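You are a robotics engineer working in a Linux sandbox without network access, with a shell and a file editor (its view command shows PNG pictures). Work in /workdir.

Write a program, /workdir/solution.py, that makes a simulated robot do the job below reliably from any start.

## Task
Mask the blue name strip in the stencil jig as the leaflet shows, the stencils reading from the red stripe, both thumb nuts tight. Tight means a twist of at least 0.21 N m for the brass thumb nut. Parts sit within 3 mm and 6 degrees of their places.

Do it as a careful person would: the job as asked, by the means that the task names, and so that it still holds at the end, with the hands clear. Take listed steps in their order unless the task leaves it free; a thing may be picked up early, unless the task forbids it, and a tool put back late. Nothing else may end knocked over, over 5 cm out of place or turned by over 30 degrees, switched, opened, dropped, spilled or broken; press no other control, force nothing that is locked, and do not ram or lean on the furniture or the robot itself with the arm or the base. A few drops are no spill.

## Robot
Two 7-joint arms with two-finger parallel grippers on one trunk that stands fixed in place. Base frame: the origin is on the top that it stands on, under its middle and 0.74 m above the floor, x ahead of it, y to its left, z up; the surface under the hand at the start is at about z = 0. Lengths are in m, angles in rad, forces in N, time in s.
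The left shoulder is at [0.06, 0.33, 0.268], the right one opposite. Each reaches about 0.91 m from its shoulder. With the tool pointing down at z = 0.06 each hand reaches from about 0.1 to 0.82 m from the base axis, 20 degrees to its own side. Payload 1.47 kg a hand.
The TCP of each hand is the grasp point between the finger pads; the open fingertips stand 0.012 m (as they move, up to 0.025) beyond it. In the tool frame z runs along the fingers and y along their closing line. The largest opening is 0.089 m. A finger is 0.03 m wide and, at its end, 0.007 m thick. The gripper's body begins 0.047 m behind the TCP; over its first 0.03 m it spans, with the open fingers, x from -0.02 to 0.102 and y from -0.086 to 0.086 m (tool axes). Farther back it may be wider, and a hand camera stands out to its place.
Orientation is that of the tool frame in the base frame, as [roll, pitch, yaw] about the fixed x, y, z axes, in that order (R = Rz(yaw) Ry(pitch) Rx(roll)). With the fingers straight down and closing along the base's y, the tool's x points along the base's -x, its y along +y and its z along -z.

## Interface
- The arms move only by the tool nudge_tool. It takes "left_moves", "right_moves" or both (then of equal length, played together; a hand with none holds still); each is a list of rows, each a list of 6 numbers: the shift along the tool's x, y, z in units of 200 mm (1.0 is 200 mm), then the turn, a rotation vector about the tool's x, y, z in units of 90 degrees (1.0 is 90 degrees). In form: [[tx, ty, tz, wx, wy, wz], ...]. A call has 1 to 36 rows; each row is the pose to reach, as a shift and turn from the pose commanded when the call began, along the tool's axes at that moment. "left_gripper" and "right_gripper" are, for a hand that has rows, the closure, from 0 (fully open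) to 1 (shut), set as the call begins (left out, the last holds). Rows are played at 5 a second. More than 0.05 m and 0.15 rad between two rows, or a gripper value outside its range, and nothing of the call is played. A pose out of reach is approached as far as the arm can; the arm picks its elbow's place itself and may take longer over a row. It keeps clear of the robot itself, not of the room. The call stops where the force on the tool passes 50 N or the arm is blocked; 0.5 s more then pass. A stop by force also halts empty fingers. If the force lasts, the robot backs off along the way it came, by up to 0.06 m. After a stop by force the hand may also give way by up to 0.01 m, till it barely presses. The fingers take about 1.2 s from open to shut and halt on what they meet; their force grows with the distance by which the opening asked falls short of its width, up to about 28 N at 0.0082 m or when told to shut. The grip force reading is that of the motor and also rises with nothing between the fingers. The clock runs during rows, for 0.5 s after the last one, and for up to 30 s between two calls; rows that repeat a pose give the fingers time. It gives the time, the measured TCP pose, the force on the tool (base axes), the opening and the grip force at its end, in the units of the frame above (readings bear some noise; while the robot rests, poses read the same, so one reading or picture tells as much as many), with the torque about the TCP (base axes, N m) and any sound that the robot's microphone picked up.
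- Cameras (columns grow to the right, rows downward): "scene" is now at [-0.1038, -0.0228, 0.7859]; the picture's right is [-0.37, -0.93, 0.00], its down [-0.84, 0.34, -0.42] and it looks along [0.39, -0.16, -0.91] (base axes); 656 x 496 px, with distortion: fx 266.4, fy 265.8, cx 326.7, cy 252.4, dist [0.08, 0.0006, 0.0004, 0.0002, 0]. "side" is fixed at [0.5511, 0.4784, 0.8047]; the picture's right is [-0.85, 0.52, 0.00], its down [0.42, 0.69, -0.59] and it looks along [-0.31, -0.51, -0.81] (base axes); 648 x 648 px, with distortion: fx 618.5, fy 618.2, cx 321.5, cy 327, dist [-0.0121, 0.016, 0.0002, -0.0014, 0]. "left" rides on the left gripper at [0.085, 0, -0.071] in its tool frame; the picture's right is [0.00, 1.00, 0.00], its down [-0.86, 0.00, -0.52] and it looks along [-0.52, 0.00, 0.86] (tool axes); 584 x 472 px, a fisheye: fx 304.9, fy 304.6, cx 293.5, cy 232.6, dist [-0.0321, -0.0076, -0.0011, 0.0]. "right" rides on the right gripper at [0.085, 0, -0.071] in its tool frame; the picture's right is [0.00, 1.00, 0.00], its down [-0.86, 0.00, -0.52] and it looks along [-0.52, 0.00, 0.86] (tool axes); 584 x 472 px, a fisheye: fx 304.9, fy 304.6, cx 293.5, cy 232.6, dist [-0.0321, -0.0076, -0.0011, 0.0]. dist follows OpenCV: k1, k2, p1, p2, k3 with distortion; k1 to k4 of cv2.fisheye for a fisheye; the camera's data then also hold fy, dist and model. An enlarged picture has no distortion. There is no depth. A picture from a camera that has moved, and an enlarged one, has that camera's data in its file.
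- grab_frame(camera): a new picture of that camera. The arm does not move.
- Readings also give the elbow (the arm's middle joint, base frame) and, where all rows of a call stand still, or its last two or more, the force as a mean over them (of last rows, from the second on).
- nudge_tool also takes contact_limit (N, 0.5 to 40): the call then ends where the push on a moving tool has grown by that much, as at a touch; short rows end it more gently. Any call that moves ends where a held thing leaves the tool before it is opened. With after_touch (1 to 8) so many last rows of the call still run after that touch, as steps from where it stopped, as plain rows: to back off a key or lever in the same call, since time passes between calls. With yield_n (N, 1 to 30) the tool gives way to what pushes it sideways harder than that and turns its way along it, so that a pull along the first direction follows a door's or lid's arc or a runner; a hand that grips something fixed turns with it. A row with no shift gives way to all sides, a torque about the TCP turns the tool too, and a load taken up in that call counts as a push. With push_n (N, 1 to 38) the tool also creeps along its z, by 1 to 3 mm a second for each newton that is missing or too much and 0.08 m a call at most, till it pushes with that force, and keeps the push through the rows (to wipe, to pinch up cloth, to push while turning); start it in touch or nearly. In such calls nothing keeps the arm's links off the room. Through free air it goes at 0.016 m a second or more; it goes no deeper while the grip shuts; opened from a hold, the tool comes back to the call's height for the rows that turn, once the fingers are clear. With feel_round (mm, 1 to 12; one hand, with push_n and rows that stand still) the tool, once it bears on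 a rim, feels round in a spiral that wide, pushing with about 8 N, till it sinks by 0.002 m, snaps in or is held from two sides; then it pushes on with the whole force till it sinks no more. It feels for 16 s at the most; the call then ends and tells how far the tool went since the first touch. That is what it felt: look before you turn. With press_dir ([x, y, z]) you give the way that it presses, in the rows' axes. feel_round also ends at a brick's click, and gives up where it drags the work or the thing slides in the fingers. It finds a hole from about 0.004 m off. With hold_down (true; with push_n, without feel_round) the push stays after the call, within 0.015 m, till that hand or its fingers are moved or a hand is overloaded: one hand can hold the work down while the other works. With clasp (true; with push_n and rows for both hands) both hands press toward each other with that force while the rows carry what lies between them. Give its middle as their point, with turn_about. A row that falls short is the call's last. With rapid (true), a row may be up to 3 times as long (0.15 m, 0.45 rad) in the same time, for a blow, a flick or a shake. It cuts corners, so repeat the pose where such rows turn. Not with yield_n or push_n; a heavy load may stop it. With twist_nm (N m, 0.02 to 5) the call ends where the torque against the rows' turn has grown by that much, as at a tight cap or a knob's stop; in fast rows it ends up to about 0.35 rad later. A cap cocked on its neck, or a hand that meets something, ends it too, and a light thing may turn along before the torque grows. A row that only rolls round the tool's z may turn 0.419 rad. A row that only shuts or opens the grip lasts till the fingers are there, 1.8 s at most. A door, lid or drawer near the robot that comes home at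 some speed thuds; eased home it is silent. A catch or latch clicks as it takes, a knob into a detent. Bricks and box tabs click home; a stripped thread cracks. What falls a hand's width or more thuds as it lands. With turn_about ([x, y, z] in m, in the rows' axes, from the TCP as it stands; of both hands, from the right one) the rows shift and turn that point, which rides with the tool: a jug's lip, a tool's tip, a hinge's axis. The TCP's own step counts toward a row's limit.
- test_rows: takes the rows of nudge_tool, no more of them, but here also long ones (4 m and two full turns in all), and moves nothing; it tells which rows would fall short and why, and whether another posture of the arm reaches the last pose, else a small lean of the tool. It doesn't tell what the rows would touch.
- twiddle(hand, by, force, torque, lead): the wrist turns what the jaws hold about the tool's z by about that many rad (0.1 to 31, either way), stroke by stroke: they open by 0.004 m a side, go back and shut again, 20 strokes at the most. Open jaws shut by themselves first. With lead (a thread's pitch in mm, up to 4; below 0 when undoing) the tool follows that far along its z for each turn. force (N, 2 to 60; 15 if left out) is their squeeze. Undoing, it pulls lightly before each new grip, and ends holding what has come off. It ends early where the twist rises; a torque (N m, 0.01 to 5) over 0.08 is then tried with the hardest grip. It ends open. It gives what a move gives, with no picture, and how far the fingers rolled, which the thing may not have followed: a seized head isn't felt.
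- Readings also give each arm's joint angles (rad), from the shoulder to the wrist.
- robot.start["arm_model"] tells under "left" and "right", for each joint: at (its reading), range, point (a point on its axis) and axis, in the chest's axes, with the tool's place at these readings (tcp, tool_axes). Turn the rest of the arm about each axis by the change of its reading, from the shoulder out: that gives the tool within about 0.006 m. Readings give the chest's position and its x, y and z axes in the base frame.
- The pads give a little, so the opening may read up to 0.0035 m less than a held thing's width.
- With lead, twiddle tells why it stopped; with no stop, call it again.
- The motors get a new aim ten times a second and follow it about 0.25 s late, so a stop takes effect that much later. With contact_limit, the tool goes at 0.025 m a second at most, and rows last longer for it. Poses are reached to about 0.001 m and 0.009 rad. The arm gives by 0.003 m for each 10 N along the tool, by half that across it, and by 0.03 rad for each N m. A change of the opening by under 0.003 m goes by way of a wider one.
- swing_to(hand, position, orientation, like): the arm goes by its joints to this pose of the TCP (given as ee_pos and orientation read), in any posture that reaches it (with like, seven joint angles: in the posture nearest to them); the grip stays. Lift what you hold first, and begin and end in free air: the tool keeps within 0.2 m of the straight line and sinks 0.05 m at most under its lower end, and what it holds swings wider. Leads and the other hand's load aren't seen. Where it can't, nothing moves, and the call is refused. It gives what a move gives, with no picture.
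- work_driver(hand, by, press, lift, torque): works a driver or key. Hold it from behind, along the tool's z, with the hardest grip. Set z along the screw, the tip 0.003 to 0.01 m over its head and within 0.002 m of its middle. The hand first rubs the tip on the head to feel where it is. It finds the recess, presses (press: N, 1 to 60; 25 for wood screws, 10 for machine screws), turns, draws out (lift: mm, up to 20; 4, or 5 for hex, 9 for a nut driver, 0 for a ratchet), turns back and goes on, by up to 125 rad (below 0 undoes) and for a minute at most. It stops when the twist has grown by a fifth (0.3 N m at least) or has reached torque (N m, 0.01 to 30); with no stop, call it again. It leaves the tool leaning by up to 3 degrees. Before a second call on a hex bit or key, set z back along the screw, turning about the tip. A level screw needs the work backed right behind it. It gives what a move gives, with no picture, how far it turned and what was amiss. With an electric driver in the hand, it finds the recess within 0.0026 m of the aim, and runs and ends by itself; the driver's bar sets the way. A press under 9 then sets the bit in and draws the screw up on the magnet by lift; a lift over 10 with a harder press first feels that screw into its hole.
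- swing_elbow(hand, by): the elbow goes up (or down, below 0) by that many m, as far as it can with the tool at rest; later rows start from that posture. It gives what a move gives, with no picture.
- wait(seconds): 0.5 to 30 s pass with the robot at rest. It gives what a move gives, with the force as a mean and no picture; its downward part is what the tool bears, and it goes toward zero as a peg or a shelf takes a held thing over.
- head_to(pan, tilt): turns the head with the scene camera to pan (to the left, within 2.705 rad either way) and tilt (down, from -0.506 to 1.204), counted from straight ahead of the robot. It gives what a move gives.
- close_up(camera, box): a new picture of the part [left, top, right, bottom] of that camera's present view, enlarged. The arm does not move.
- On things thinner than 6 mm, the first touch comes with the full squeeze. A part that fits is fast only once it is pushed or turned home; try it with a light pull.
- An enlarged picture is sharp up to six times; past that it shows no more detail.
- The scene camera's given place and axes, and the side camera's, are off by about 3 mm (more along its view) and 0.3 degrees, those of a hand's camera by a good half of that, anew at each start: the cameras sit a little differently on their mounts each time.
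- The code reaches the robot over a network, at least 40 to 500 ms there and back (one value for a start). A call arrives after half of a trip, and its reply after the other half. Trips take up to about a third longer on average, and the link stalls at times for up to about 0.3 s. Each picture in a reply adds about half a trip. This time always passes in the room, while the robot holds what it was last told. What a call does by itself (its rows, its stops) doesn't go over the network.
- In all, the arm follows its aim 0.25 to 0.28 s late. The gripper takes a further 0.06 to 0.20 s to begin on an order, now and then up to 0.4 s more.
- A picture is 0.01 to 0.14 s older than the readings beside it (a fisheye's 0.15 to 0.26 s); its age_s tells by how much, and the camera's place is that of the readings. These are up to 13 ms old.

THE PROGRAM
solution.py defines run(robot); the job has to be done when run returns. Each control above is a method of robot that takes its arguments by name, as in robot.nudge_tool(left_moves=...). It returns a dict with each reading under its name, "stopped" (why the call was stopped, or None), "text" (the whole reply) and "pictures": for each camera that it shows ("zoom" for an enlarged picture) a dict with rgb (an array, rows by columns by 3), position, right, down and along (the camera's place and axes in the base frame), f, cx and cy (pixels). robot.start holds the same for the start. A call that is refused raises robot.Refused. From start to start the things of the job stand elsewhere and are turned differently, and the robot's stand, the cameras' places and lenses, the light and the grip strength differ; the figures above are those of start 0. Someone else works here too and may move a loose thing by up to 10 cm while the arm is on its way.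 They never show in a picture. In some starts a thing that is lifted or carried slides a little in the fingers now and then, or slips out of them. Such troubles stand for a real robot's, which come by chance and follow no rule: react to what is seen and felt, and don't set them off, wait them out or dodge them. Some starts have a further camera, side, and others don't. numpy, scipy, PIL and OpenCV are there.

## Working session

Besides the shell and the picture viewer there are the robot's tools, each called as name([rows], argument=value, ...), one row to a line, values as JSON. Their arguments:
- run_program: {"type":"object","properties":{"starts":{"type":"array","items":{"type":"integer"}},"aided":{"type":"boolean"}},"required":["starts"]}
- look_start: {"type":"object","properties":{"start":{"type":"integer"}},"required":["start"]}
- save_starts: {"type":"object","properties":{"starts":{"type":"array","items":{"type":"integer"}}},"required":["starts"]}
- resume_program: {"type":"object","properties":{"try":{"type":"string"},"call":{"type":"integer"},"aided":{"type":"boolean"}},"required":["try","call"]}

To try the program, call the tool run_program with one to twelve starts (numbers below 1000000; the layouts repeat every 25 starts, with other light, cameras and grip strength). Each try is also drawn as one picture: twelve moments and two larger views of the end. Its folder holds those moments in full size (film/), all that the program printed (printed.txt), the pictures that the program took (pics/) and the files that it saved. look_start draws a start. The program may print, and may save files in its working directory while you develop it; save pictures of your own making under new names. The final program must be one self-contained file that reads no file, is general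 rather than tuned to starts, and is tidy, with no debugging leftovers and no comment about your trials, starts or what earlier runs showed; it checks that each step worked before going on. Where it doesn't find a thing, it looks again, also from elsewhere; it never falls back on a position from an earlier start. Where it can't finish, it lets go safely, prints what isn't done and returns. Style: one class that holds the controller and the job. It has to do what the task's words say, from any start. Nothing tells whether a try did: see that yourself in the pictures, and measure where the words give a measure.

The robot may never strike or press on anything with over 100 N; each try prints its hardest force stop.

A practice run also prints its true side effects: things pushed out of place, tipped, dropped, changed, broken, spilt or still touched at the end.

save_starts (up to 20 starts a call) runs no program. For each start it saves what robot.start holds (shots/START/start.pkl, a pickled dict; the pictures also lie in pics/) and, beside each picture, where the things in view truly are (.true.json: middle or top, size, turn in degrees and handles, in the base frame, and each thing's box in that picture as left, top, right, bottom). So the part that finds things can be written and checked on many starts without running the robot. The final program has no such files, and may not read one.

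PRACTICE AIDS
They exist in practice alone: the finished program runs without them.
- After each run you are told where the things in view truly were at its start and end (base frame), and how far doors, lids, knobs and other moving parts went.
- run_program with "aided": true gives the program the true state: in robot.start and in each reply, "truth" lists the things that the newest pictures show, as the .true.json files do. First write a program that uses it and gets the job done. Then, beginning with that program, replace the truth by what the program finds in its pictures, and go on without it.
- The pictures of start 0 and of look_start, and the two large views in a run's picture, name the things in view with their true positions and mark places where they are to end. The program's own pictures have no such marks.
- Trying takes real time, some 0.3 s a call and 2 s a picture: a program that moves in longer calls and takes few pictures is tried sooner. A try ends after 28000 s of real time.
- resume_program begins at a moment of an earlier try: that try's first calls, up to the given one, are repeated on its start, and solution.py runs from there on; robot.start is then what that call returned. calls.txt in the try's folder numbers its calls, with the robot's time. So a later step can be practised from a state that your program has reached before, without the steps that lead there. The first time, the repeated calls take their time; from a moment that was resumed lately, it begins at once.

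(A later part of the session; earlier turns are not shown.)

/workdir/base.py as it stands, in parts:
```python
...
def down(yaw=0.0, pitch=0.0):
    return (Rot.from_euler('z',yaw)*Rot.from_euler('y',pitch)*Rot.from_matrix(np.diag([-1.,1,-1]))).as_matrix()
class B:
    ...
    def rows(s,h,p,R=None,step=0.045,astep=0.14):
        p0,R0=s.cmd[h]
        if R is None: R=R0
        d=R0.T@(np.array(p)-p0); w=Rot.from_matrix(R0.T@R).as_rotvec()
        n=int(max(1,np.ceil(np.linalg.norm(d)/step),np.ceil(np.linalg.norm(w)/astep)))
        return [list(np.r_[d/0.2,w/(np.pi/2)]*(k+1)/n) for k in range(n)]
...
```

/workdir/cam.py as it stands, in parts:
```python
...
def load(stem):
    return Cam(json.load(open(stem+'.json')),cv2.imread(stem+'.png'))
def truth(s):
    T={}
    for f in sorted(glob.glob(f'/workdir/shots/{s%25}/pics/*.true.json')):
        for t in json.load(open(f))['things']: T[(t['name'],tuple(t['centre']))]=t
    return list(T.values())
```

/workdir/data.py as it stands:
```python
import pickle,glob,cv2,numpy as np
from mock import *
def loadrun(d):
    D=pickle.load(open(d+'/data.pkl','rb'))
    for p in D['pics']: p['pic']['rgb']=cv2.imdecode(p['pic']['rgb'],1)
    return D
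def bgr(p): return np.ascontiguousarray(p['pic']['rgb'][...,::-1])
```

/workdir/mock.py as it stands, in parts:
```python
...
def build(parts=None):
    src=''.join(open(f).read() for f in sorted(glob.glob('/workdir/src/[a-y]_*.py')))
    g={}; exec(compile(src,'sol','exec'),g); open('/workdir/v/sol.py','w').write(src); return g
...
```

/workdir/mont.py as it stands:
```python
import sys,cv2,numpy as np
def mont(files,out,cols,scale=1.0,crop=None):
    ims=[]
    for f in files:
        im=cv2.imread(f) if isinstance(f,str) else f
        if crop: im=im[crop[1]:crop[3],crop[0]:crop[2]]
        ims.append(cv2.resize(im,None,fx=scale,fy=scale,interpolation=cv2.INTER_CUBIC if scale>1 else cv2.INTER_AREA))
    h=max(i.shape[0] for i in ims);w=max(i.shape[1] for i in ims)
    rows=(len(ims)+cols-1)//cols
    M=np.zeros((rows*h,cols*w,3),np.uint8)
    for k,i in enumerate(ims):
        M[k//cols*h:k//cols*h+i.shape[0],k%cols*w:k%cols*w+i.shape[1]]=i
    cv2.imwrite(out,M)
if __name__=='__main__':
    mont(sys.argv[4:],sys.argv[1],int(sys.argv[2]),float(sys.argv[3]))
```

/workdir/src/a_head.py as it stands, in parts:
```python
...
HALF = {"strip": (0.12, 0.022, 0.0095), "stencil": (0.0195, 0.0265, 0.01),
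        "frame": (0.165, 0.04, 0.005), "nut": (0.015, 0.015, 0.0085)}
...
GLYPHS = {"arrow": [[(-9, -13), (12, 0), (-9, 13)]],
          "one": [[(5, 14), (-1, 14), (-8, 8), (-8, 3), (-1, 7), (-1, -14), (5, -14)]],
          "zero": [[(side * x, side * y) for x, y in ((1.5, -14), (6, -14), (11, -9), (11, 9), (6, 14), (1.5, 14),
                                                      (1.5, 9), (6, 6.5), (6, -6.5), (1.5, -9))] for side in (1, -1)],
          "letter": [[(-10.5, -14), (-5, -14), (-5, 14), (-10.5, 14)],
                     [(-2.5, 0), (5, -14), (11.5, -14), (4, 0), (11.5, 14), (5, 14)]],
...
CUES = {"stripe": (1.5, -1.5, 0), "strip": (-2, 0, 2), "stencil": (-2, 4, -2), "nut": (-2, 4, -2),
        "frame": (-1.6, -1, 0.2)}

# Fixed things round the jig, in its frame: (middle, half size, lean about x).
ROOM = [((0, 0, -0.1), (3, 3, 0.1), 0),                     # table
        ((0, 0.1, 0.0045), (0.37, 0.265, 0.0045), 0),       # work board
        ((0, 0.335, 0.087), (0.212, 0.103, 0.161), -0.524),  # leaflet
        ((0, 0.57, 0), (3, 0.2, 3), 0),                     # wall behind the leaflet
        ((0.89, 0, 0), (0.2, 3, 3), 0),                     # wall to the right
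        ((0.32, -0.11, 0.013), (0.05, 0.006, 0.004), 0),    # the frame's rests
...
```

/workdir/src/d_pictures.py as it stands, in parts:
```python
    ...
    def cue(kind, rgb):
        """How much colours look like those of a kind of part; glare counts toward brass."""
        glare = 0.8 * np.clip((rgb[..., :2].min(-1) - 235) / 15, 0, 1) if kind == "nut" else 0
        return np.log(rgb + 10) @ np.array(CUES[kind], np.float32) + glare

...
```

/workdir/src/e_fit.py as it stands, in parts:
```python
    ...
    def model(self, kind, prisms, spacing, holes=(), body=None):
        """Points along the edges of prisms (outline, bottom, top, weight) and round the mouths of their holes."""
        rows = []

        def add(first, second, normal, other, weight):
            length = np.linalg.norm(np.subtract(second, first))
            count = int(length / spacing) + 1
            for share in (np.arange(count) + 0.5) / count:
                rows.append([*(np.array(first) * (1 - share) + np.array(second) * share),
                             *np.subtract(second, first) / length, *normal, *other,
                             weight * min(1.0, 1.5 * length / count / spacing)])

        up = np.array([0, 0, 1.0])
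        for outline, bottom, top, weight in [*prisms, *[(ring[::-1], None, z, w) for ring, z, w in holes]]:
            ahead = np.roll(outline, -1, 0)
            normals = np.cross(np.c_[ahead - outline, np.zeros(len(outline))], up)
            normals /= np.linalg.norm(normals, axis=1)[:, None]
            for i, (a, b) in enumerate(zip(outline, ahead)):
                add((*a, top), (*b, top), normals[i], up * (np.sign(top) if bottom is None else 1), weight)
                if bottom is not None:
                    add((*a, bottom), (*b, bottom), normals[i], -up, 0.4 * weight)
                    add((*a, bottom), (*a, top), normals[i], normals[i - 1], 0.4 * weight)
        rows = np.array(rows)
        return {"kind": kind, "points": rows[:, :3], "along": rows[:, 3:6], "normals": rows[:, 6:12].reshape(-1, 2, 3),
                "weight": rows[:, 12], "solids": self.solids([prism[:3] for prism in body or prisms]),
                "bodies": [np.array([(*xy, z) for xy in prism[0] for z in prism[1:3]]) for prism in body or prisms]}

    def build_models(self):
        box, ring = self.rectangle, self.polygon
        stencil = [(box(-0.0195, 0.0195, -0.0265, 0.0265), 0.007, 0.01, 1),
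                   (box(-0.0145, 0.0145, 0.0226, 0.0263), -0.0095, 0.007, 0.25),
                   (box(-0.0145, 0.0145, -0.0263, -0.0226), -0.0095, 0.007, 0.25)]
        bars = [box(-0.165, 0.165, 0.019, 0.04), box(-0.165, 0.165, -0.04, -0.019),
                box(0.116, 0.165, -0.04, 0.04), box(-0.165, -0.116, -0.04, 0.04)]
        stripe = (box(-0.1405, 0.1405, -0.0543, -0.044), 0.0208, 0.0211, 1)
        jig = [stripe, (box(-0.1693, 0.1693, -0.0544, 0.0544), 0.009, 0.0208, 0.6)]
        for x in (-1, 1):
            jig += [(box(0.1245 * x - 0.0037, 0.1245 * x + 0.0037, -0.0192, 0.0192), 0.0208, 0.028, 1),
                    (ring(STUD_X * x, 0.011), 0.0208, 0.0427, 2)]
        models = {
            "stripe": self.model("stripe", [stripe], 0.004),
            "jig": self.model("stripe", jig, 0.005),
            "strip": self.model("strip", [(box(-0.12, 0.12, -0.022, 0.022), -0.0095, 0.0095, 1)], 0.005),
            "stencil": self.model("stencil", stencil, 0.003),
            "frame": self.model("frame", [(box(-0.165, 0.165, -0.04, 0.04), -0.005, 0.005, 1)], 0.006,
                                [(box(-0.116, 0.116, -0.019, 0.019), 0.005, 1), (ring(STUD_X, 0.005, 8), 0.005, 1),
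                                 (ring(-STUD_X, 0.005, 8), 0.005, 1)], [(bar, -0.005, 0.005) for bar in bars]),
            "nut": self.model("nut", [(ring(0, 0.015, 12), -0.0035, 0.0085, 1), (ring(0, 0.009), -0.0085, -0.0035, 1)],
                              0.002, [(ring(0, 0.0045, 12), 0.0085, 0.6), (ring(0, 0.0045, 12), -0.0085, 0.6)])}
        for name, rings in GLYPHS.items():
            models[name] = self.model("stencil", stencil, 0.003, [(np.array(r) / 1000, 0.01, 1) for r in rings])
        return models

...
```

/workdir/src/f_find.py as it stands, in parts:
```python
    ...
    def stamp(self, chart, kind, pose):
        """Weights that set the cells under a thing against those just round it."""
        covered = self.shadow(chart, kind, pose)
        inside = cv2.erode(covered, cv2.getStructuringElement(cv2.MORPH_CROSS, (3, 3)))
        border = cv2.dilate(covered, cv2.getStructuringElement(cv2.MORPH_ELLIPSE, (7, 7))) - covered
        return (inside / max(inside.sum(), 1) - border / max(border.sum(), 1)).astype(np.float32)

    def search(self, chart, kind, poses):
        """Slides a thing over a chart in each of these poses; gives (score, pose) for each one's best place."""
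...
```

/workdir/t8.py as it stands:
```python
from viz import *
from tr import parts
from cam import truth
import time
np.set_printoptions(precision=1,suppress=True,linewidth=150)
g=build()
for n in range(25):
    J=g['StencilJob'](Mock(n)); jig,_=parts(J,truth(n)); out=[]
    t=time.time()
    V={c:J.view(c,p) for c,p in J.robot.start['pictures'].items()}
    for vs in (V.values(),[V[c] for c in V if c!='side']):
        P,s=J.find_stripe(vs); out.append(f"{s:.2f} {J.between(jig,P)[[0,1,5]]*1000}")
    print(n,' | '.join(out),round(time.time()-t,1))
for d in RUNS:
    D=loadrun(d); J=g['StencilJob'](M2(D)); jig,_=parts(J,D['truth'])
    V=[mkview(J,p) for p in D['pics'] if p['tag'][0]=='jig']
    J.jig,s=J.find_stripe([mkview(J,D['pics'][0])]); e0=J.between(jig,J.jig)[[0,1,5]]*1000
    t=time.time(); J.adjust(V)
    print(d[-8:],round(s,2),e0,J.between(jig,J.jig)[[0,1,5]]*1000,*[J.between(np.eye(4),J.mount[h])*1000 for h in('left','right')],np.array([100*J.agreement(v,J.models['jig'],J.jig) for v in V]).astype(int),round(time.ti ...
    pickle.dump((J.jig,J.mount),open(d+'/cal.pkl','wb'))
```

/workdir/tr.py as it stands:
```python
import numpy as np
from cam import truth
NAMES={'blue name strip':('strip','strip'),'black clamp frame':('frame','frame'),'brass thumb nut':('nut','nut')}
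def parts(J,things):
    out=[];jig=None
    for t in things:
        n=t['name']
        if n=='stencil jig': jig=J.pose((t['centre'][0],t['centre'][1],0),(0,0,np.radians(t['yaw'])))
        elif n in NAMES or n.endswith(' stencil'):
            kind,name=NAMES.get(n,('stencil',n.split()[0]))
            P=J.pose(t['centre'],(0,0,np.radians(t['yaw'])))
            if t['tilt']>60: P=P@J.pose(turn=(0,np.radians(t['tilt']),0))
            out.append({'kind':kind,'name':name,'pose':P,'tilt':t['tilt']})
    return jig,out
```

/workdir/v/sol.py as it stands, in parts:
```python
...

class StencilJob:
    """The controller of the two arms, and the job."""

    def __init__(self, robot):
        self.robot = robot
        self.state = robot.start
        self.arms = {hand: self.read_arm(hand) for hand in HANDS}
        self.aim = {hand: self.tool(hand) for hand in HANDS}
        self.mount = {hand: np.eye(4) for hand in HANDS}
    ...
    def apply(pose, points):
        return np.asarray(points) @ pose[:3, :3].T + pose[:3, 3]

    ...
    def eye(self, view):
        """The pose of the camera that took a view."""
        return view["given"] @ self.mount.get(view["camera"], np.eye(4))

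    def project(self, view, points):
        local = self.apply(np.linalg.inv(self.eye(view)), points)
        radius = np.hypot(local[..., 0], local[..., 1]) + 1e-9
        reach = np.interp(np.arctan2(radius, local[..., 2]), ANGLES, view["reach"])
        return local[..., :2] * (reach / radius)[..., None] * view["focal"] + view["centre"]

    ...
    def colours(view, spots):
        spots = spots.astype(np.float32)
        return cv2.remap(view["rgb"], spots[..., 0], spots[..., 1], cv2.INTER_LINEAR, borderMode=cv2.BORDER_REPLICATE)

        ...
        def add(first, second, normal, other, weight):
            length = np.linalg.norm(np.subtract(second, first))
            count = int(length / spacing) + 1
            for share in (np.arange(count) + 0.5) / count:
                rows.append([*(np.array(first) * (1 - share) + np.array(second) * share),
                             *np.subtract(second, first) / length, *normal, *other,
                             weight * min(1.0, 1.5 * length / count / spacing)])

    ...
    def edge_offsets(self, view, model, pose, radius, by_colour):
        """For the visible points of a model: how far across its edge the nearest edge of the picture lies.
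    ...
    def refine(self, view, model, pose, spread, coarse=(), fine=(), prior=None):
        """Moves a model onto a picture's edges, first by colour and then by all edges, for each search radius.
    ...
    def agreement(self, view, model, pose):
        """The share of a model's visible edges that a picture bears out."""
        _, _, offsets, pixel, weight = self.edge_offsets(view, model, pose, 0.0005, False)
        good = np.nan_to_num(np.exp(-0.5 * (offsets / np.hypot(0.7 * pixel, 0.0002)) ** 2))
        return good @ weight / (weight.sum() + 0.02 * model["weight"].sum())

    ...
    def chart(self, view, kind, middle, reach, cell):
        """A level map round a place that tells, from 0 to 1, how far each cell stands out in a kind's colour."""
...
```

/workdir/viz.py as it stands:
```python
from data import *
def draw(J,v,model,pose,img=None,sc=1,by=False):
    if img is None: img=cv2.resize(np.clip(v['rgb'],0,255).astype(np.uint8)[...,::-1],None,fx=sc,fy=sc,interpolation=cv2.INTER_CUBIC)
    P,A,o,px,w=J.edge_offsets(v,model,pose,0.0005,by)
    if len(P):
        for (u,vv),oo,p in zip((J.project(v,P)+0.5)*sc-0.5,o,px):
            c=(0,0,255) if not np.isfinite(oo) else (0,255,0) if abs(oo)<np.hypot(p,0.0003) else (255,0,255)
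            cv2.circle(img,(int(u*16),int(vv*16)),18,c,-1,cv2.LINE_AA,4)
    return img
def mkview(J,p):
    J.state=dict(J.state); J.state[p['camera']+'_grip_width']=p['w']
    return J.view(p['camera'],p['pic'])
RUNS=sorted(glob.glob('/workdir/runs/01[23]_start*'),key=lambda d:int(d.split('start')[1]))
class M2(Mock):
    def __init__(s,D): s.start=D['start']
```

```bash
cd /workdir; cat > t9.py <<'E'
from viz import *
from tr import parts
from mont import mont
np.set_printoptions(precision=1,suppress=True,linewidth=150)
g=build()
d=RUNS[5]
D=loadrun(d); J=g['StencilJob'](M2(D)); jig,_=parts(J,D['truth'])
V=[mkview(J,p) for p in D['pics'] if p['tag'][0]=='jig']
J.jig=jig
for v in V:
    P,A,o,px,w=J.edge_offsets(v,J.models['stripe'],J.jig,0.01,True)
    L=J.apply(np.linalg.inv(jig),P); a=A@jig[:3,:3]
    print([np.round(1000*o[m],1) if m.sum()<7 else (m.sum(),round(1000*np.nanmedian(o[m]),1)) for m in (L[:,0]<-0.1404,L[:,0]>0.1404,L[:,1]<-0.0542,L[:,1]>-0.0441)])
mont([draw(J,v,J.models['jig'],jig,sc=1.5)[:560] for v in V[:2]],'v/a.png',2)
E
python t9.py
```

```text
[array([ 0.9,  0.6, -3.5,  0.4]), array([-1.6, -1.3, -1.2, -2.1]), (np.int64(71), np.float64(-2.6)), (np.int64(144), np.float64(0.5))]
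[array([ 0.2,  0.4,  0.4, -2. ]), array([-0.2, -0.2, -0.6, -3.1]), (np.int64(71), np.float64(0.2)), (np.int64(144), np.float64(-2.6))]
[array([ 1.2,  1.1,  1.1, -1.5]), array([-1.7, -1.7, -0.9, -3. ]), (np.int64(71), np.float64(-0.4)), (np.int64(144), np.float64(-1.8))]
[array([], dtype=float64), array([ 1.6,  1.9,  1.9, -1.5]), (np.int64(65), np.float64(-0.3)), (np.int64(130), np.float64(-1.4))]
[array([ 1.3,  1.4,  1.4, -1.3]), array([ 2. ,  2.1,  1.9, -1.1]), (np.int64(71), np.float64(-0.8)), (np.int64(144), np.float64(-1.2))]
[array([ 2.1,  2. ,  1.9, -1.5]), array([ 1.6,  1.8,  1.7, -1.1]), (np.int64(71), np.float64(-1.0)), (np.int64(144), np.float64(-1.1))]
```

View /workdir/v/a.png

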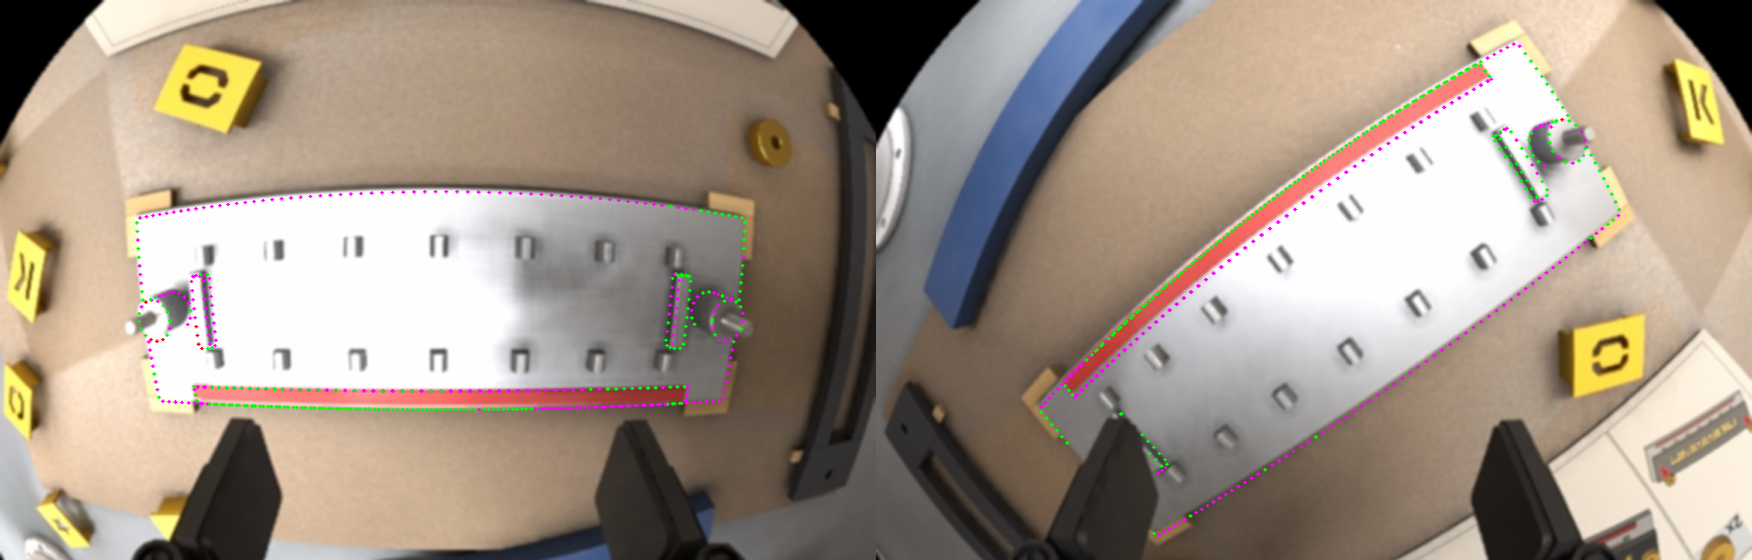

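```bash
cd /workdir; python - <<'E'
p='src/e_fit.py'; s=open(p).read()
s=s.replace("stripe = (box(-0.1405, 0.1405, -0.0543, -0.044), 0.0208, 0.0211, 1)","stripe = (box(-0.1403, 0.1403, -0.052, -0.044), 0.0208, 0.0211, 1)")
s=s.replace('''            count = int(length / spacing) + 1
''','''            count = int(length / spacing) + 1
            weight *= min(1.0, 1.5 * length / count / spacing, np.sqrt(12 / count))
''')
s=s.replace('''                rows.append([*(np.array(first) * (1 - share) + np.array(second) * share),
                             *np.subtract(second, first) / length, *normal, *other,
                             weight * min(1.0, 1.5 * length / count / spacing)])''','''                rows.append([*(np.array(first) * (1 - share) + np.array(second) * share),
                             *np.subtract(second, first) / length, *normal, *other, weight])''')
s=s.replace("                if bottom is not None:\n","                if bottom is not None and top - bottom > 0.001:\n")
open(p,'w').write(s)
E
sed -i 's/^for n in range(25):/for n in range(0):/' t8.py; python t8.py
cat > t9.py <<'E'
from viz import *
from tr import parts
g=build(); acc=0
for d in RUNS:
    D=loadrun(d); J=g['StencilJob'](M2(D)); J.jig,J.mount=pickle.load(open(d+'/cal.pkl','rb'))
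    for v in [mkview(J,p) for p in D['pics'] if p['tag'][0]=='jig']:
        X,Y=np.meshgrid(np.arange(-0.18,0.18,0.0002),np.arange(0.07,-0.07,-0.0002))
        acc=acc+J.colours(v,J.project(v,J.apply(J.jig,np.dstack([X,Y,0*X+0.021]))))
acc=acc/acc.max()*255
cv2.imwrite('v/a.png',acc[...,::-1].astype(np.uint8))
c=np.log(acc[...,0]+10)-np.log(acc[...,1]+10)
def edges(prof,ax):
    d=np.abs(np.diff(prof)); i=[k for k in range(3,len(d)-3) if d[k]==d[k-3:k+4].max() and d[k]>0.3*d.max()]; return np.round((ax[i]+ax[np.array(i)+1])*500,1)
print(edges(acc[:,600:1200,1].mean(1),Y[:,0]),edges(acc[578:600,:,1].mean(0),X[0]),edges(acc[100:200,:,2].mean(0),X[0]))
E
python t9.py
```

```text
3_start0 0.98 [ 1. -2.  0.] [-0.5 -0.4 -1.9] [ 0.6 -0.8 -1.9 -0.5  0.7  1.5] [ 1.1  0.  -1.5 -1.8  3.6 -0.1] [73 77 73 78 78 79] 0.1
3_start1 0.92 [ 1. -1.  0.] [0.2 0.3 1.4] [-0.  -0.8 -1.6 -1.5 -0.2 -2.1] [-0.3  1.7 -1.7 -2.7 -1.   2. ] [73 78 72 76 81 77] 0.1
3_start2 0.97 [ 3. -1.  0.] [-0.3 -0.2  1.5] [ 1.5 -0.6  0.6 -1.1 -1.3  0.7] [ 0.9  0.4 -0.2 -2.7  0.4 -1.2] [74 76 75 80 79 78] 0.1
3_start3 0.98 [-2. -4.  0.] [-0.4  0.7  1.2] [ 1.2 -2.3 -5.9  1.3  0.2 -1. ] [ 0.9  1.7 -1.   0.6  0.4  1.1] [68 78 72 79 81 80] 0.1
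2_start4 0.98 [ 3. -2.  0.] [-0.9 -0.5  4.2] [0. 0. 0. 0. 0. 0.] [-0.6 -0.   2.6  1.5 -0.5 -0.1] [72 80 78] 0.1
3_start5 0.97 [ 3. -1.  0.] [-0.2 -0.4 -1.2] [ 0.8 -0.3  3.7  0.2 -2.1  1.6] [ 0.6  0.8  0.7 -2.9  1.8 -1.8] [69 77 73 75 81 77] 0.1
2_start6 0.91 [ 5. -2.  0.] [ 0.2 -0.6  1.5] [ 0.6 -0.2 -1.3 -1.5  3.2 -0.5] [ 2.3 -0.7  0.4  0.9  3.9  2.4] [74 78 74 81 81 78] 0.1
3_start7 0.97 [6. 2. 0.] [-0.4 -0.4  0.5] [ 1.5 -1.4  0.  -0.1  1.5  1.1] [ 1.7  1.3  1.5 -0.8  2.6 -0.1] [80 77 75 78 80 77] 0.1
3_start8 0.91 [ 3. -1.  0.] [-0.5 -0.4 -0.2] [ 1.  -0.7  0.3 -1.1  1.6  1.2] [ 1.   0.4  0.8  2.4  1.9 -0.3] [75 80 75 77 83 76] 0.1
3_start9 0.97 [ 3. -2.  0.] [-0.4  0.1 -1.4] [-1.8 -1.3  0.8  0.4  1.3  1.4] [ 1.1  0.2  0.6  2.   0.5 -0.7] [68 77 74 77 80 78] 0.1
_start10 0.94 [ 7. -4.  0.] [0.4 0.  1.4] [-0.9 -2.1  2.  -0.9 -2.5  0.4] [ 1.2  1.3 -0.9 -1.3  1.2 -1. ] [74 79 74 77 79 77] 0.1
_start11 0.98 [ 4. -1.  0.] [ 0.6 -0.3  2.3] [-0.9 -0.  -1.7 -1.  -0.7  0.2] [ 0.4  0.7  0.6  1.2  1.1 -0. ] [71 77 73 77 82 79] 0.1
_start13 0.96 [ 2. -2.  0.] [ 0.  -0.4 -0.4] [ 0.5  0.5  1.7  0.4 -1.5 -0.6] [ 1.4 -0.1  0.5  1.4  0.4  0.2] [75 75 73 78 82 78] 0.1
_start23 0.98 [ 1. -4.  0.] [-0.3  0.1 -1.4] [ 0.4 -1.6  2.5  3.4 -0.7 -1. ] [ 0.8 -0.  -7.1  3.2  1.6  1.1] [73 77 76 77 78 78] 0.1
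[ 54.5 -43.9 -52.5 -54.5] [-168.7 -140.5  140.7] [-176.5 -168.5 -121.9 -115.7  -80.3  -75.7  -45.5  -38.9  -35.7   -4.5
    1.5    5.1   35.9   38.9   42.7   75.9   83.9  115.9  168.5  176.7]
```

View /workdir/v/a.png

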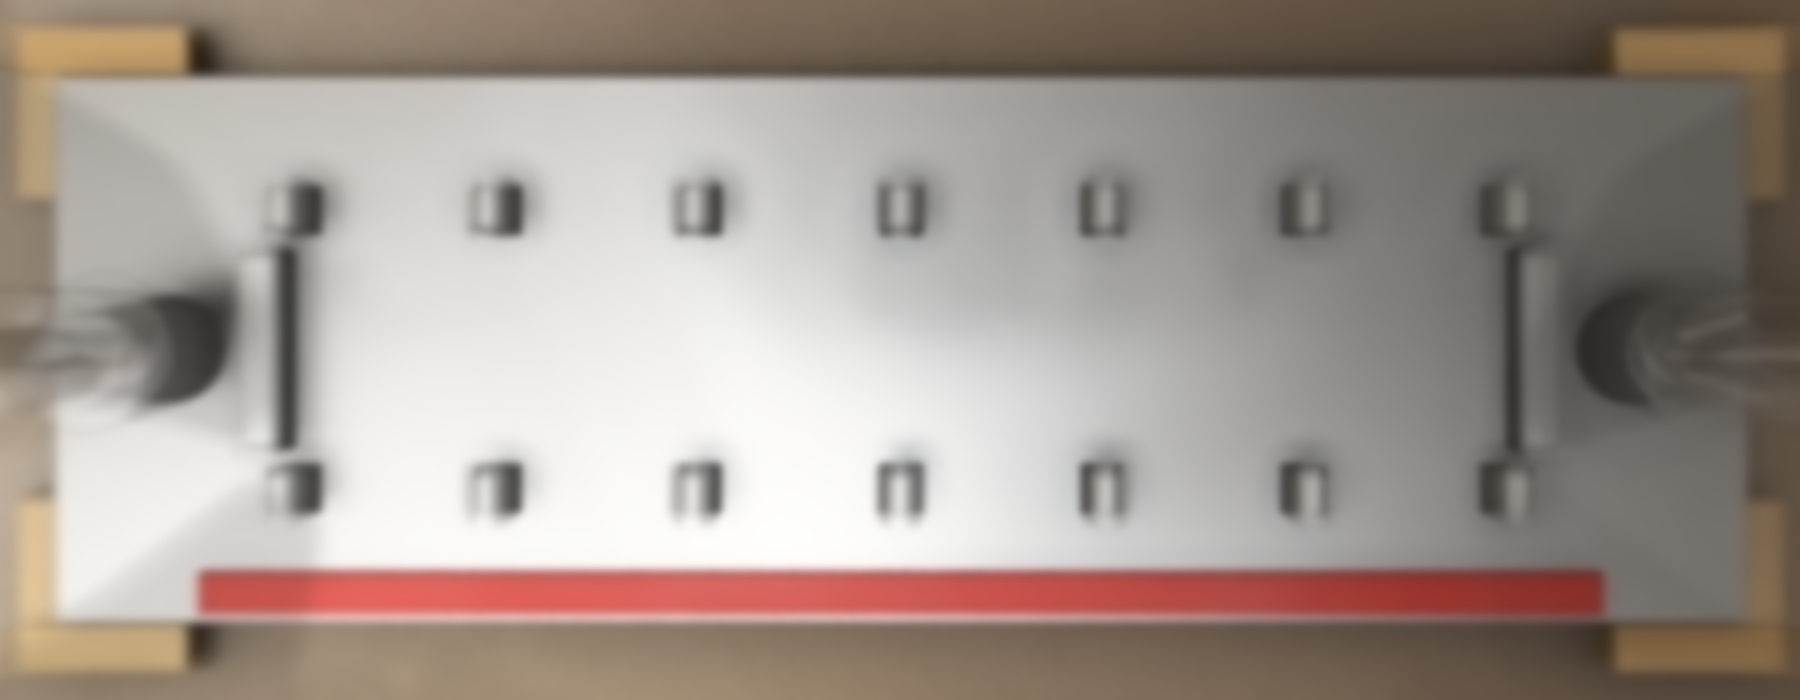

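```bash
cd /workdir; python - <<'E'
from cam import truth
for t in truth(0): print({k:t[k] for k in t if k in('name','size','centre','yaw','tilt','top')})
E
cat > t9.py <<'E'
from viz import *
from tr import parts
from mont import mont
g=build(); ims=[]
for d in RUNS[3:7]:
    D=loadrun(d); J=g['StencilJob'](M2(D)); J.jig,J.mount=pickle.load(open(d+'/cal.pkl','rb'))
    for v in [mkview(J,p) for p in D['pics'] if p['tag'][0]=='survey']:
        e=J.eye(v)[:3,3]
        c=[J.chart(v,k,np.array([0.3,e[1],0.02]),0.45,0.003)['values'] for k in('strip','frame','stencil')]
        ims.append((np.dstack(c)*255).astype(np.uint8))
mont(ims,'v/a.png',4,1.4)
E
python t9.py
```

```text
{'name': 'blue name strip', 'centre': [0.202, -0.16, 0.019], 'size': [0.24, 0.044, 0.019], 'yaw': -90.0, 'tilt': 0}
{'name': 'arrow stencil', 'centre': [0.319, 0.231, 0.015], 'size': [0.039, 0.053, 0.02], 'yaw': -176.0, 'tilt': 11}
{'name': 'one stencil', 'centre': [0.434, 0.219, 0.015], 'size': [0.039, 0.053, 0.02], 'yaw': 106.0, 'tilt': 11}
{'name': 'zero stencil', 'centre': [0.405, 0.108, 0.019], 'size': [0.039, 0.053, 0.02], 'yaw': 36.0, 'tilt': 0}
{'name': 'zero stencil', 'centre': [0.182, 0.087, 0.019], 'size': [0.039, 0.053, 0.02], 'yaw': -117.0, 'tilt': 0}
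{'name': 'letter stencil', 'centre': [0.108, 0.22, 0.01], 'size': [0.039, 0.053, 0.02], 'yaw': 41.0, 'tilt': 0}
{'name': 'star stencil', 'centre': [0.423, -0.128, 0.019], 'size': [0.039, 0.053, 0.02], 'yaw': -71.0, 'tilt': 0}
{'name': 'black clamp frame', 'centre': [0.262, -0.531, 0.019], 'size': [0.33, 0.08, 0.01], 'yaw': -168.0, 'tilt': 14}
{'name': 'brass thumb nut', 'centre': [0.319, -0.36, 0.018], 'size': [0.03, 0.03, 0.017], 'yaw': 97.0, 'tilt': 0}
{'name': 'brass thumb nut', 'centre': [0.076, -0.158, 0.009], 'size': [0.03, 0.03, 0.017], 'yaw': -121.0, 'tilt': 0}
{'name': 'stencil leaflet', 'centre': [0.586, -0.16, 0.142], 'size': [0.42, 0.193, 0.265], 'yaw': -90.0, 'tilt': 0}
{'name': 'stencil jig', 'centre': [0.322, -0.16, 0.036], 'size': [0.34, 0.11, 0.054], 'yaw': -90.0, 'tilt': 0}
{'name': 'stencil work board', 'centre': [0.422, -0.16, 0.009], 'size': [0.74, 0.53, 0.017], 'yaw': -90.0, 'tilt': 0}
```

View /workdir/v/a.png

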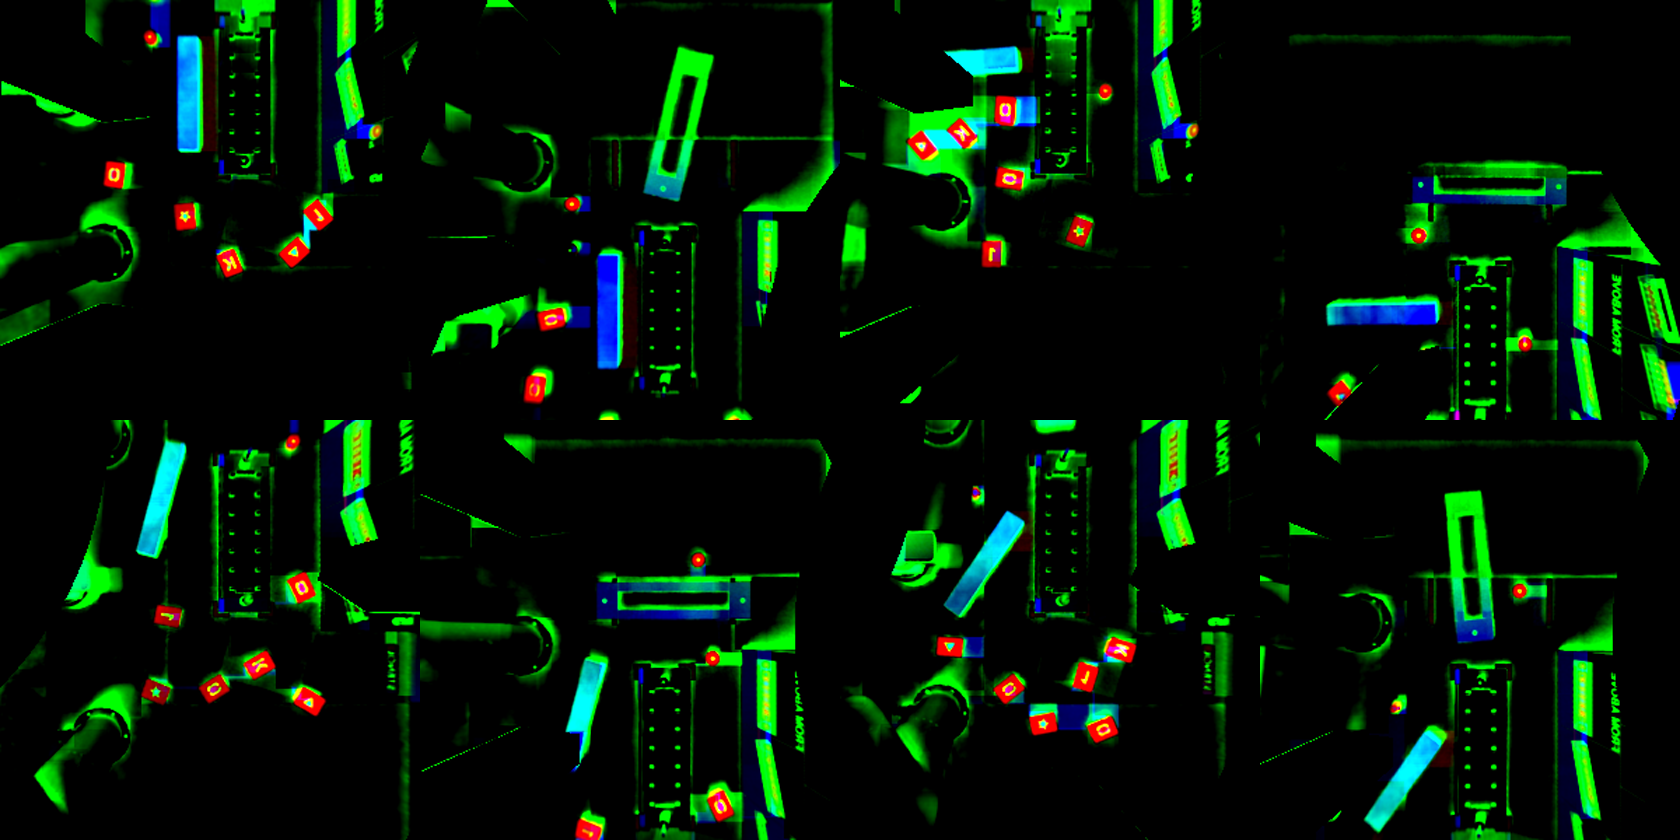

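```bash
cd /workdir; python - <<'E'
p='src/a_head.py'; s=open(p).read()
s=s.replace('''"frame": (-1.6, -1, 0.2)}''','''"frame": (-3.5, 0, 0)}

# How a loose part may lie, as turns about its x and y: flat, leaning on an edge, on a side or upside down.
ATTITUDES = {"strip": [(0, 0), (0.25, 0), (-0.25, 0), (1.57, 0)], "frame": [(0, 0), (0.22, 0), (-0.22, 0)],
             "stencil": [*itertools.product((0, 0.28, -0.28), repeat=2), (1.57, 0), (-1.57, 0), (0, 1.57), (0, -1.57),
                         (3.14, 0)],
             "nut": [(0, 0), (0.5, 0), (-0.5, 0), (1.57, 0), (-1.57, 0), (3.14, 0)]}''')
open(p,'w').write(s)
p='src/d_pictures.py'; s=open(p).read()
s=s.replace('glare = 0.8 * np.clip','glare = np.clip')
open(p,'w').write(s)
E
cat >> src/f_find.py <<'E'

    def corners(self, kind, pose, margin=0.0):
        return self.apply(pose, np.array(list(itertools.product((-1, 1), repeat=3))) * np.add(HALF[kind], margin))

    def floor(self, points):
        """The height of what lies under some points: the table, the board or the jig."""
        local = self.apply(np.linalg.inv(self.jig), points)
        return np.max([(np.abs(local[..., :2] - middle[:2]) < half[:2]).all(-1) * (middle[2] + half[2])
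                       for middle, half, _ in (ROOM[1], ROOM[7])], 0)

    def read_glyph(self, view, part):
        """Names a stencil by its cut-out, and turns its frame so that the glyph stands upright in it."""
        readings = []
        for name, yaw in itertools.product(GLYPHS, (0, np.pi)):
            pose = part["pose"] @ self.pose(turn=(0, 0, yaw))
            pose = self.refine(view, self.models[name], pose, (0.0003,) * 3 + (0.01,) * 3, fine=(0.001,))
            readings.append((self.agreement(view, self.models[name], pose), name, pose))
        merit, name, pose = max(readings, key=lambda reading: reading[0])
        if merit < max(other for other, other_name, _ in readings if other_name != name) + 0.05:
            return part
        pose = self.refine(view, self.models[name], pose, LOOSE, fine=(0.001, 0.0005, 0.0005))
        return {**part, "name": name, "pose": pose}

    def recognise(self, view, kinds, place, reach, guesses=()):
        """The part of one of these kinds that best explains a view round a place, or None."""
        long = HALF[kinds[0]][0] > 0.1
        place = np.array([*place[:2], self.floor(place) + 0.012])
        charts = {kind: self.chart(view, kind, place, reach, 0.003 if long else 0.0012) for kind in kinds}
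        yaws = np.linspace(0, np.pi, 45 if long else 18, endpoint=False)
        matches = [(*self.search(charts[kind], kind, [self.pose(place, (0, 0, yaw)) @ self.pose(turn=(*tilt, 0))
                                                      for yaw in yaws])[0], kind)
                   for kind in kinds for tilt in ATTITUDES[kind]]
        matches = sorted(matches, key=lambda match: -match[0])
        starts = [(pose, kind) for score, pose, kind in matches[:10] if score > max(0.2, matches[0][0] - 0.2)]
        parts = []
        for pose, kind in starts + [(pose, kinds[0]) for pose in guesses]:
            coarse = (0.008, 0.005, 0.003) if long else (0.003, 0.002)
            pose = self.refine(view, self.models[kind], pose, LOOSE, coarse, (0.002, 0.001, 0.001, 0.0005, 0.0005))
            points = self.apply(pose, np.vstack(self.models[kind]["bodies"]))
            afloat = min(abs((points[:, 2] - self.floor(points)).min()), 0.01)
            edges, area = self.agreement(view, self.models[kind], pose), np.vdot(
                self.stamp(charts[kind], kind, pose), charts[kind]["values"])
            parts.append({"kind": kind, "name": None if kind == "stencil" else kind, "pose": pose, "edges": edges,
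                          "area": area, "merit": edges + 0.7 * area - 10 * afloat - 0.02 * (1 - pose[2, 2])})
        part = max(parts, key=lambda part: part["merit"], default=None)
        if part is None or part["edges"] < 0.3 or part["area"] < 0.2:
            return None
        return self.read_glyph(view, part) if part["kind"] == "stencil" else part
E
python - <<'E'
p='/workdir/src/a_head.py'; s=open(p).read()
s=s.replace('''# Fixed things round''','''# How far a fit may move a loose part from where it starts: shifts, then turns.
LOOSE = (0.01, 0.01, 0.01, 0.2, 0.2, 0.2)

# Fixed things round''')
open(p,'w').write(s)
E
cat > t10.py <<'E'
from viz import *
from tr import parts
from mont import mont
import time,sys
from multiprocessing import Pool
np.set_printoptions(precision=1,suppress=True,linewidth=170)
g=build(); tags=sys.argv[1].split(','); kinds=sys.argv[2].split(',')
def one(d):
    D=loadrun(d); J=g['StencilJob'](M2(D)); J.jig,J.mount=pickle.load(open(d+'/cal.pkl','rb')); out=[]
    for i,p in enumerate(D['pics']):
        if p['tag'][0] not in tags: continue
        t=p['tag'][1]; T=parts(J,[t])[1][0]
        if T['kind'] not in kinds: continue
        v=mkview(J,p); t0=time.time(); small=T['kind'] in('stencil','nut')
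        r=J.recognise(v,('stencil','nut') if small else (T['kind'],),T['pose'][:3,3]+(0.004,-0.003,0),0.06 if small else 0.23)
        o={'id':(d.split('start')[1],i,p['tag'][0]),'T':T,'r':r,'time':time.time()-t0}
        o['img']=draw(J,v,J.models[r['name'] or r['kind']],r['pose']) if r else bgr(p)
        out.append(o)
    return out
R=sum(Pool(2).map(one,RUNS),[]); pickle.dump([{k:o[k] for k in o if k!='img'} for o in R],open('v/rec_'+sys.argv[1]+'.pkl','wb'))
bad=[];S={}
for o in R:
    T,r=o['T'],o['r']
    if r is None: print(o['id'],T['name'],T['tilt'],'NONE'); bad.append(o); continue
    e=(r['pose'][:3,3]-T['pose'][:3,3])*1000; tilt=np.degrees(np.arccos(np.clip(r['pose'][2,2],-1,1)))
    per={'zero':180,'strip':180,'frame':180,'nut':1e-9}.get(T['name'],360)
    dy=(np.degrees(np.arctan2(r['pose'][1,0],r['pose'][0,0])-np.arctan2(T['pose'][1,0],T['pose'][0,0]))+per/2)%per-per/2
    ok=r['name']==T['name'] and np.abs(e).max()<float(sys.argv[3]) and abs(tilt-T['tilt'])<float(sys.argv[3])*1.5 and abs(dy)<4
    S.setdefault(T['name'],[]).append([*e,tilt-T['tilt'],100*r['edges'],100*r['area']])
    if not ok: print(o['id'],T['name'],T['tilt'],'->',r['name'],e,round(tilt),round(dy),f"{r['edges']:.2f} {r['area']:.2f}"); bad.append(o)
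for k,a in S.items(): a=np.array(a); print(k,len(a),'med',np.median(a,0),'sd',1.48*np.median(np.abs(a-np.median(a,0)),0),'min',a[:,4:].min(0))
print('time',np.mean([o['time'] for o in R]))
if bad: mont([o['img'] for o in bad[:12]],'v/a.png',4,0.75)
E
OMP_NUM_THREADS=1 python t10.py near,look stencil,nut 2
```

```text
('0', 25, 'near') nut 0 -> nut [-1.3  4.6 -8.6] 0 0 0.75 0.88
('0', 27, 'near') letter 0 -> letter [-0.5 -0.3  0.8] 3 0 0.91 0.89
('1', 17, 'near') nut 0 -> nut [-0.5  0.4 -3.1] 4 0 0.70 0.90
('1', 18, 'near') nut 0 -> nut [ 0.4  3.6 -8. ] 0 0 0.76 0.95
('2', 26, 'near') nut 0 -> nut [-1.9 -0.3 -3.3] 3 0 0.74 0.97
('3', 17, 'near') nut 0 -> nut [-0.2  2.5 -9.9] 2 0 0.89 0.90
('3', 18, 'near') nut 0 -> nut [ 0.8  4.5 -7.5] 0 0 0.79 0.95
('3', 20, 'near') zero 0 -> zero [ 2.1 -0.5  0.9] 0 0 0.94 0.94
('4', 14, 'near') one 0 -> one [-2.   0.5 -0.8] 1 0 0.94 0.90
('4', 18, 'near') nut 0 -> nut [-0.6  4.9 -8.3] 0 0 0.80 0.93
('4', 20, 'near') nut 0 -> nut [-3.2  2.5 -7.2] 0 0 0.71 0.61
('4', 23, 'near') arrow 0 -> arrow [-2.2 -1.   0.5] 0 1 0.95 0.98
('5', 20, 'near') nut 0 -> nut [-3.8  1.  -6.9] 1 0 0.78 0.96
('5', 24, 'near') nut 0 -> nut [-3.4  2.2 -7.2] 0 0 0.72 0.90
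('6', 27, 'near') nut 0 -> nut [-4.6 -0.3 -7.1] 1 0 0.77 0.96
('7', 17, 'near') nut 0 -> nut [-3.5  3.2 -8.7] 0 0 0.78 0.95
('7', 19, 'near') nut 0 -> nut [-1.8  4.6 -8.5] 1 0 0.76 0.95
('7', 21, 'near') letter 0 -> None [-0.8 -0.2  0.2] 1 0 0.95 0.84
('8', 17, 'near') nut 0 -> nut [-1.9  4.3 -8.4] 1 0 0.76 0.96
('8', 18, 'near') nut 0 -> nut [-3.6  1.5 -7.2] 1 0 0.76 0.97
('9', 20, 'near') nut 0 -> nut [-2.1  3.9 -7.8] 0 0 0.75 0.97
('9', 21, 'near') nut 0 -> nut [-2.4  3.6 -5.4] 0 0 0.80 0.96
('9', 25, 'near') one 73 -> None [-0.1 -3.   0.4] 86 -2 0.64 0.64
('9', 26, 'look') one 73 -> None [ 0.5 -0.9  2.3] 91 151 0.53 0.87
('9', 27, 'look') one 73 -> None [-0.4 -2.   1.4] 85 -5 0.57 0.74
('10', 17, 'near') nut 0 -> nut [-0.5  3.7 -7.6] 0 0 0.78 0.96
('10', 18, 'near') nut 0 -> nut [-1.7  2.7 -7.8] 0 0 0.81 0.96
('11', 17, 'near') nut 0 -> nut [-1.   3.7 -8.5] 0 0 0.76 0.95
('11', 18, 'near') nut 0 -> nut [ 0.8  1.2 -3.9] 3 0 0.77 0.94
('13', 18, 'look') nut 90 -> nut [-0.6 -0.5 -2.6] 84 0 0.49 0.95
('13', 26, 'near') nut 0 -> nut [-3.8  2.1 -7.6] 1 0 0.80 0.95
('13', 27, 'near') letter 0 -> None [-0.6 -0.6  0.2] 0 0 0.95 0.78
('23', 18, 'near') nut 0 -> nut [-0.6  4.4 -7.2] 0 0 0.79 0.94
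('23', 28, 'near') zero 11 -> None [1.3 0.3 2.3] 9 0 0.87 0.76
nut 32 med [-1.   2.1 -7.2  0.4 78.  95.3] sd [1.3 2.6 2.  0.3 4.  1.8] min [49. 61.]
star 14 med [-0.3  0.1  0.4  0.5 95.1 85.1] sd [0.5 0.4 0.1 0.3 0.8 3.9] min [88.6 71.5]
zero 27 med [-0.1 -0.2  0.3  0.6 95.4 88.3] sd [0.5 0.6 0.3 0.2 0.7 3. ] min [86.7 74.3]
one 16 med [-0.1 -0.3  0.2  0.8 94.6 89.6] sd [0.5 0.7 0.3 0.8 0.6 5. ] min [53.1 63.8]
letter 14 med [-0.4 -0.   0.3  0.8 95.2 87.3] sd [0.6 0.6 0.1 0.1 0.5 1.7] min [91.2 78.5]
arrow 14 med [-0.3  0.   0.2  0.4 95.  88.8] sd [0.8 0.5 0.2 0.6 1.  6.8] min [90.3 72.9]
time 0.2241592549870157
```

```bash
cd /workdir; cat > t11.py <<'E'
from viz import *
from tr import parts
from mont import mont
g=build(); R=pickle.load(open('v/rec_near,look.pkl','rb')); ims=[]; G={}
cache={}
def get(o):
    d=[d for d in RUNS if d.endswith('start'+o['id'][0])][0]
    if d not in cache:
        D=loadrun(d); J=g['StencilJob'](M2(D)); J.jig,J.mount=pickle.load(open(d+'/cal.pkl','rb')); cache.clear(); cache[d]=D,J
    D,J=cache[d]; return J,mkview(J,D['pics'][o['id'][1]])
for o in R:
    r=o['r']
    if r['kind']=='nut' and o['T']['tilt']==0 and len(ims)<5:
        J,v=get(o); P=r['pose'].copy(); e=J.eye(v)[:3,3]; top=J.apply(P,(0,0,0.0085)); z=0.026 if o['T']['pose'][2,3]>0.012 else 0.017
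        c=e+(top-e)*(z-e[2])/(top[2]-e[2]); X,Y=np.meshgrid(np.arange(-200,200)*1e-4,np.arange(-200,200)*1e-4)
        im=J.colours(v,J.project(v,c+np.dstack([X,Y,0*X])))[...,::-1].astype(np.uint8).copy()
        for rr in(45,140,150): cv2.ellipse(im,(200,200),(rr,rr),0,200,340,(255,0,0),1)
        ims.append(im)
    if r['kind']=='stencil' and r['name'] and o['T']['tilt']==0:
        J,v=get(o); X,Y=np.meshgrid(np.arange(-200,200)*1e-4,np.arange(200,-200,-1)*1e-4)
        im=J.colours(v,J.project(v,J.apply(r['pose'],np.dstack([X,Y,0*X+0.01])))); G.setdefault(r['name'],[]).append(im/np.median(im[...,0]))
for n,a in G.items():
    im=np.clip(np.mean(a,0)*220,0,255).astype(np.uint8)[...,::-1].copy()
    for ring in g['GLYPHS'][n]:
        for x,y in ring: cv2.circle(im,(int(200+10*x),int(200-10*y)),2,(255,0,0),-1)
    for k in range(-15,16,5): cv2.line(im,(200+10*k,0),(200+10*k,12),(0,0,0)); cv2.line(im,(0,200+10*k),(12,200+10*k),(0,0,0))
    ims.append(im)
mont(ims,'v/a.png',5)
E
python t11.py
```

```text
(no output)
```

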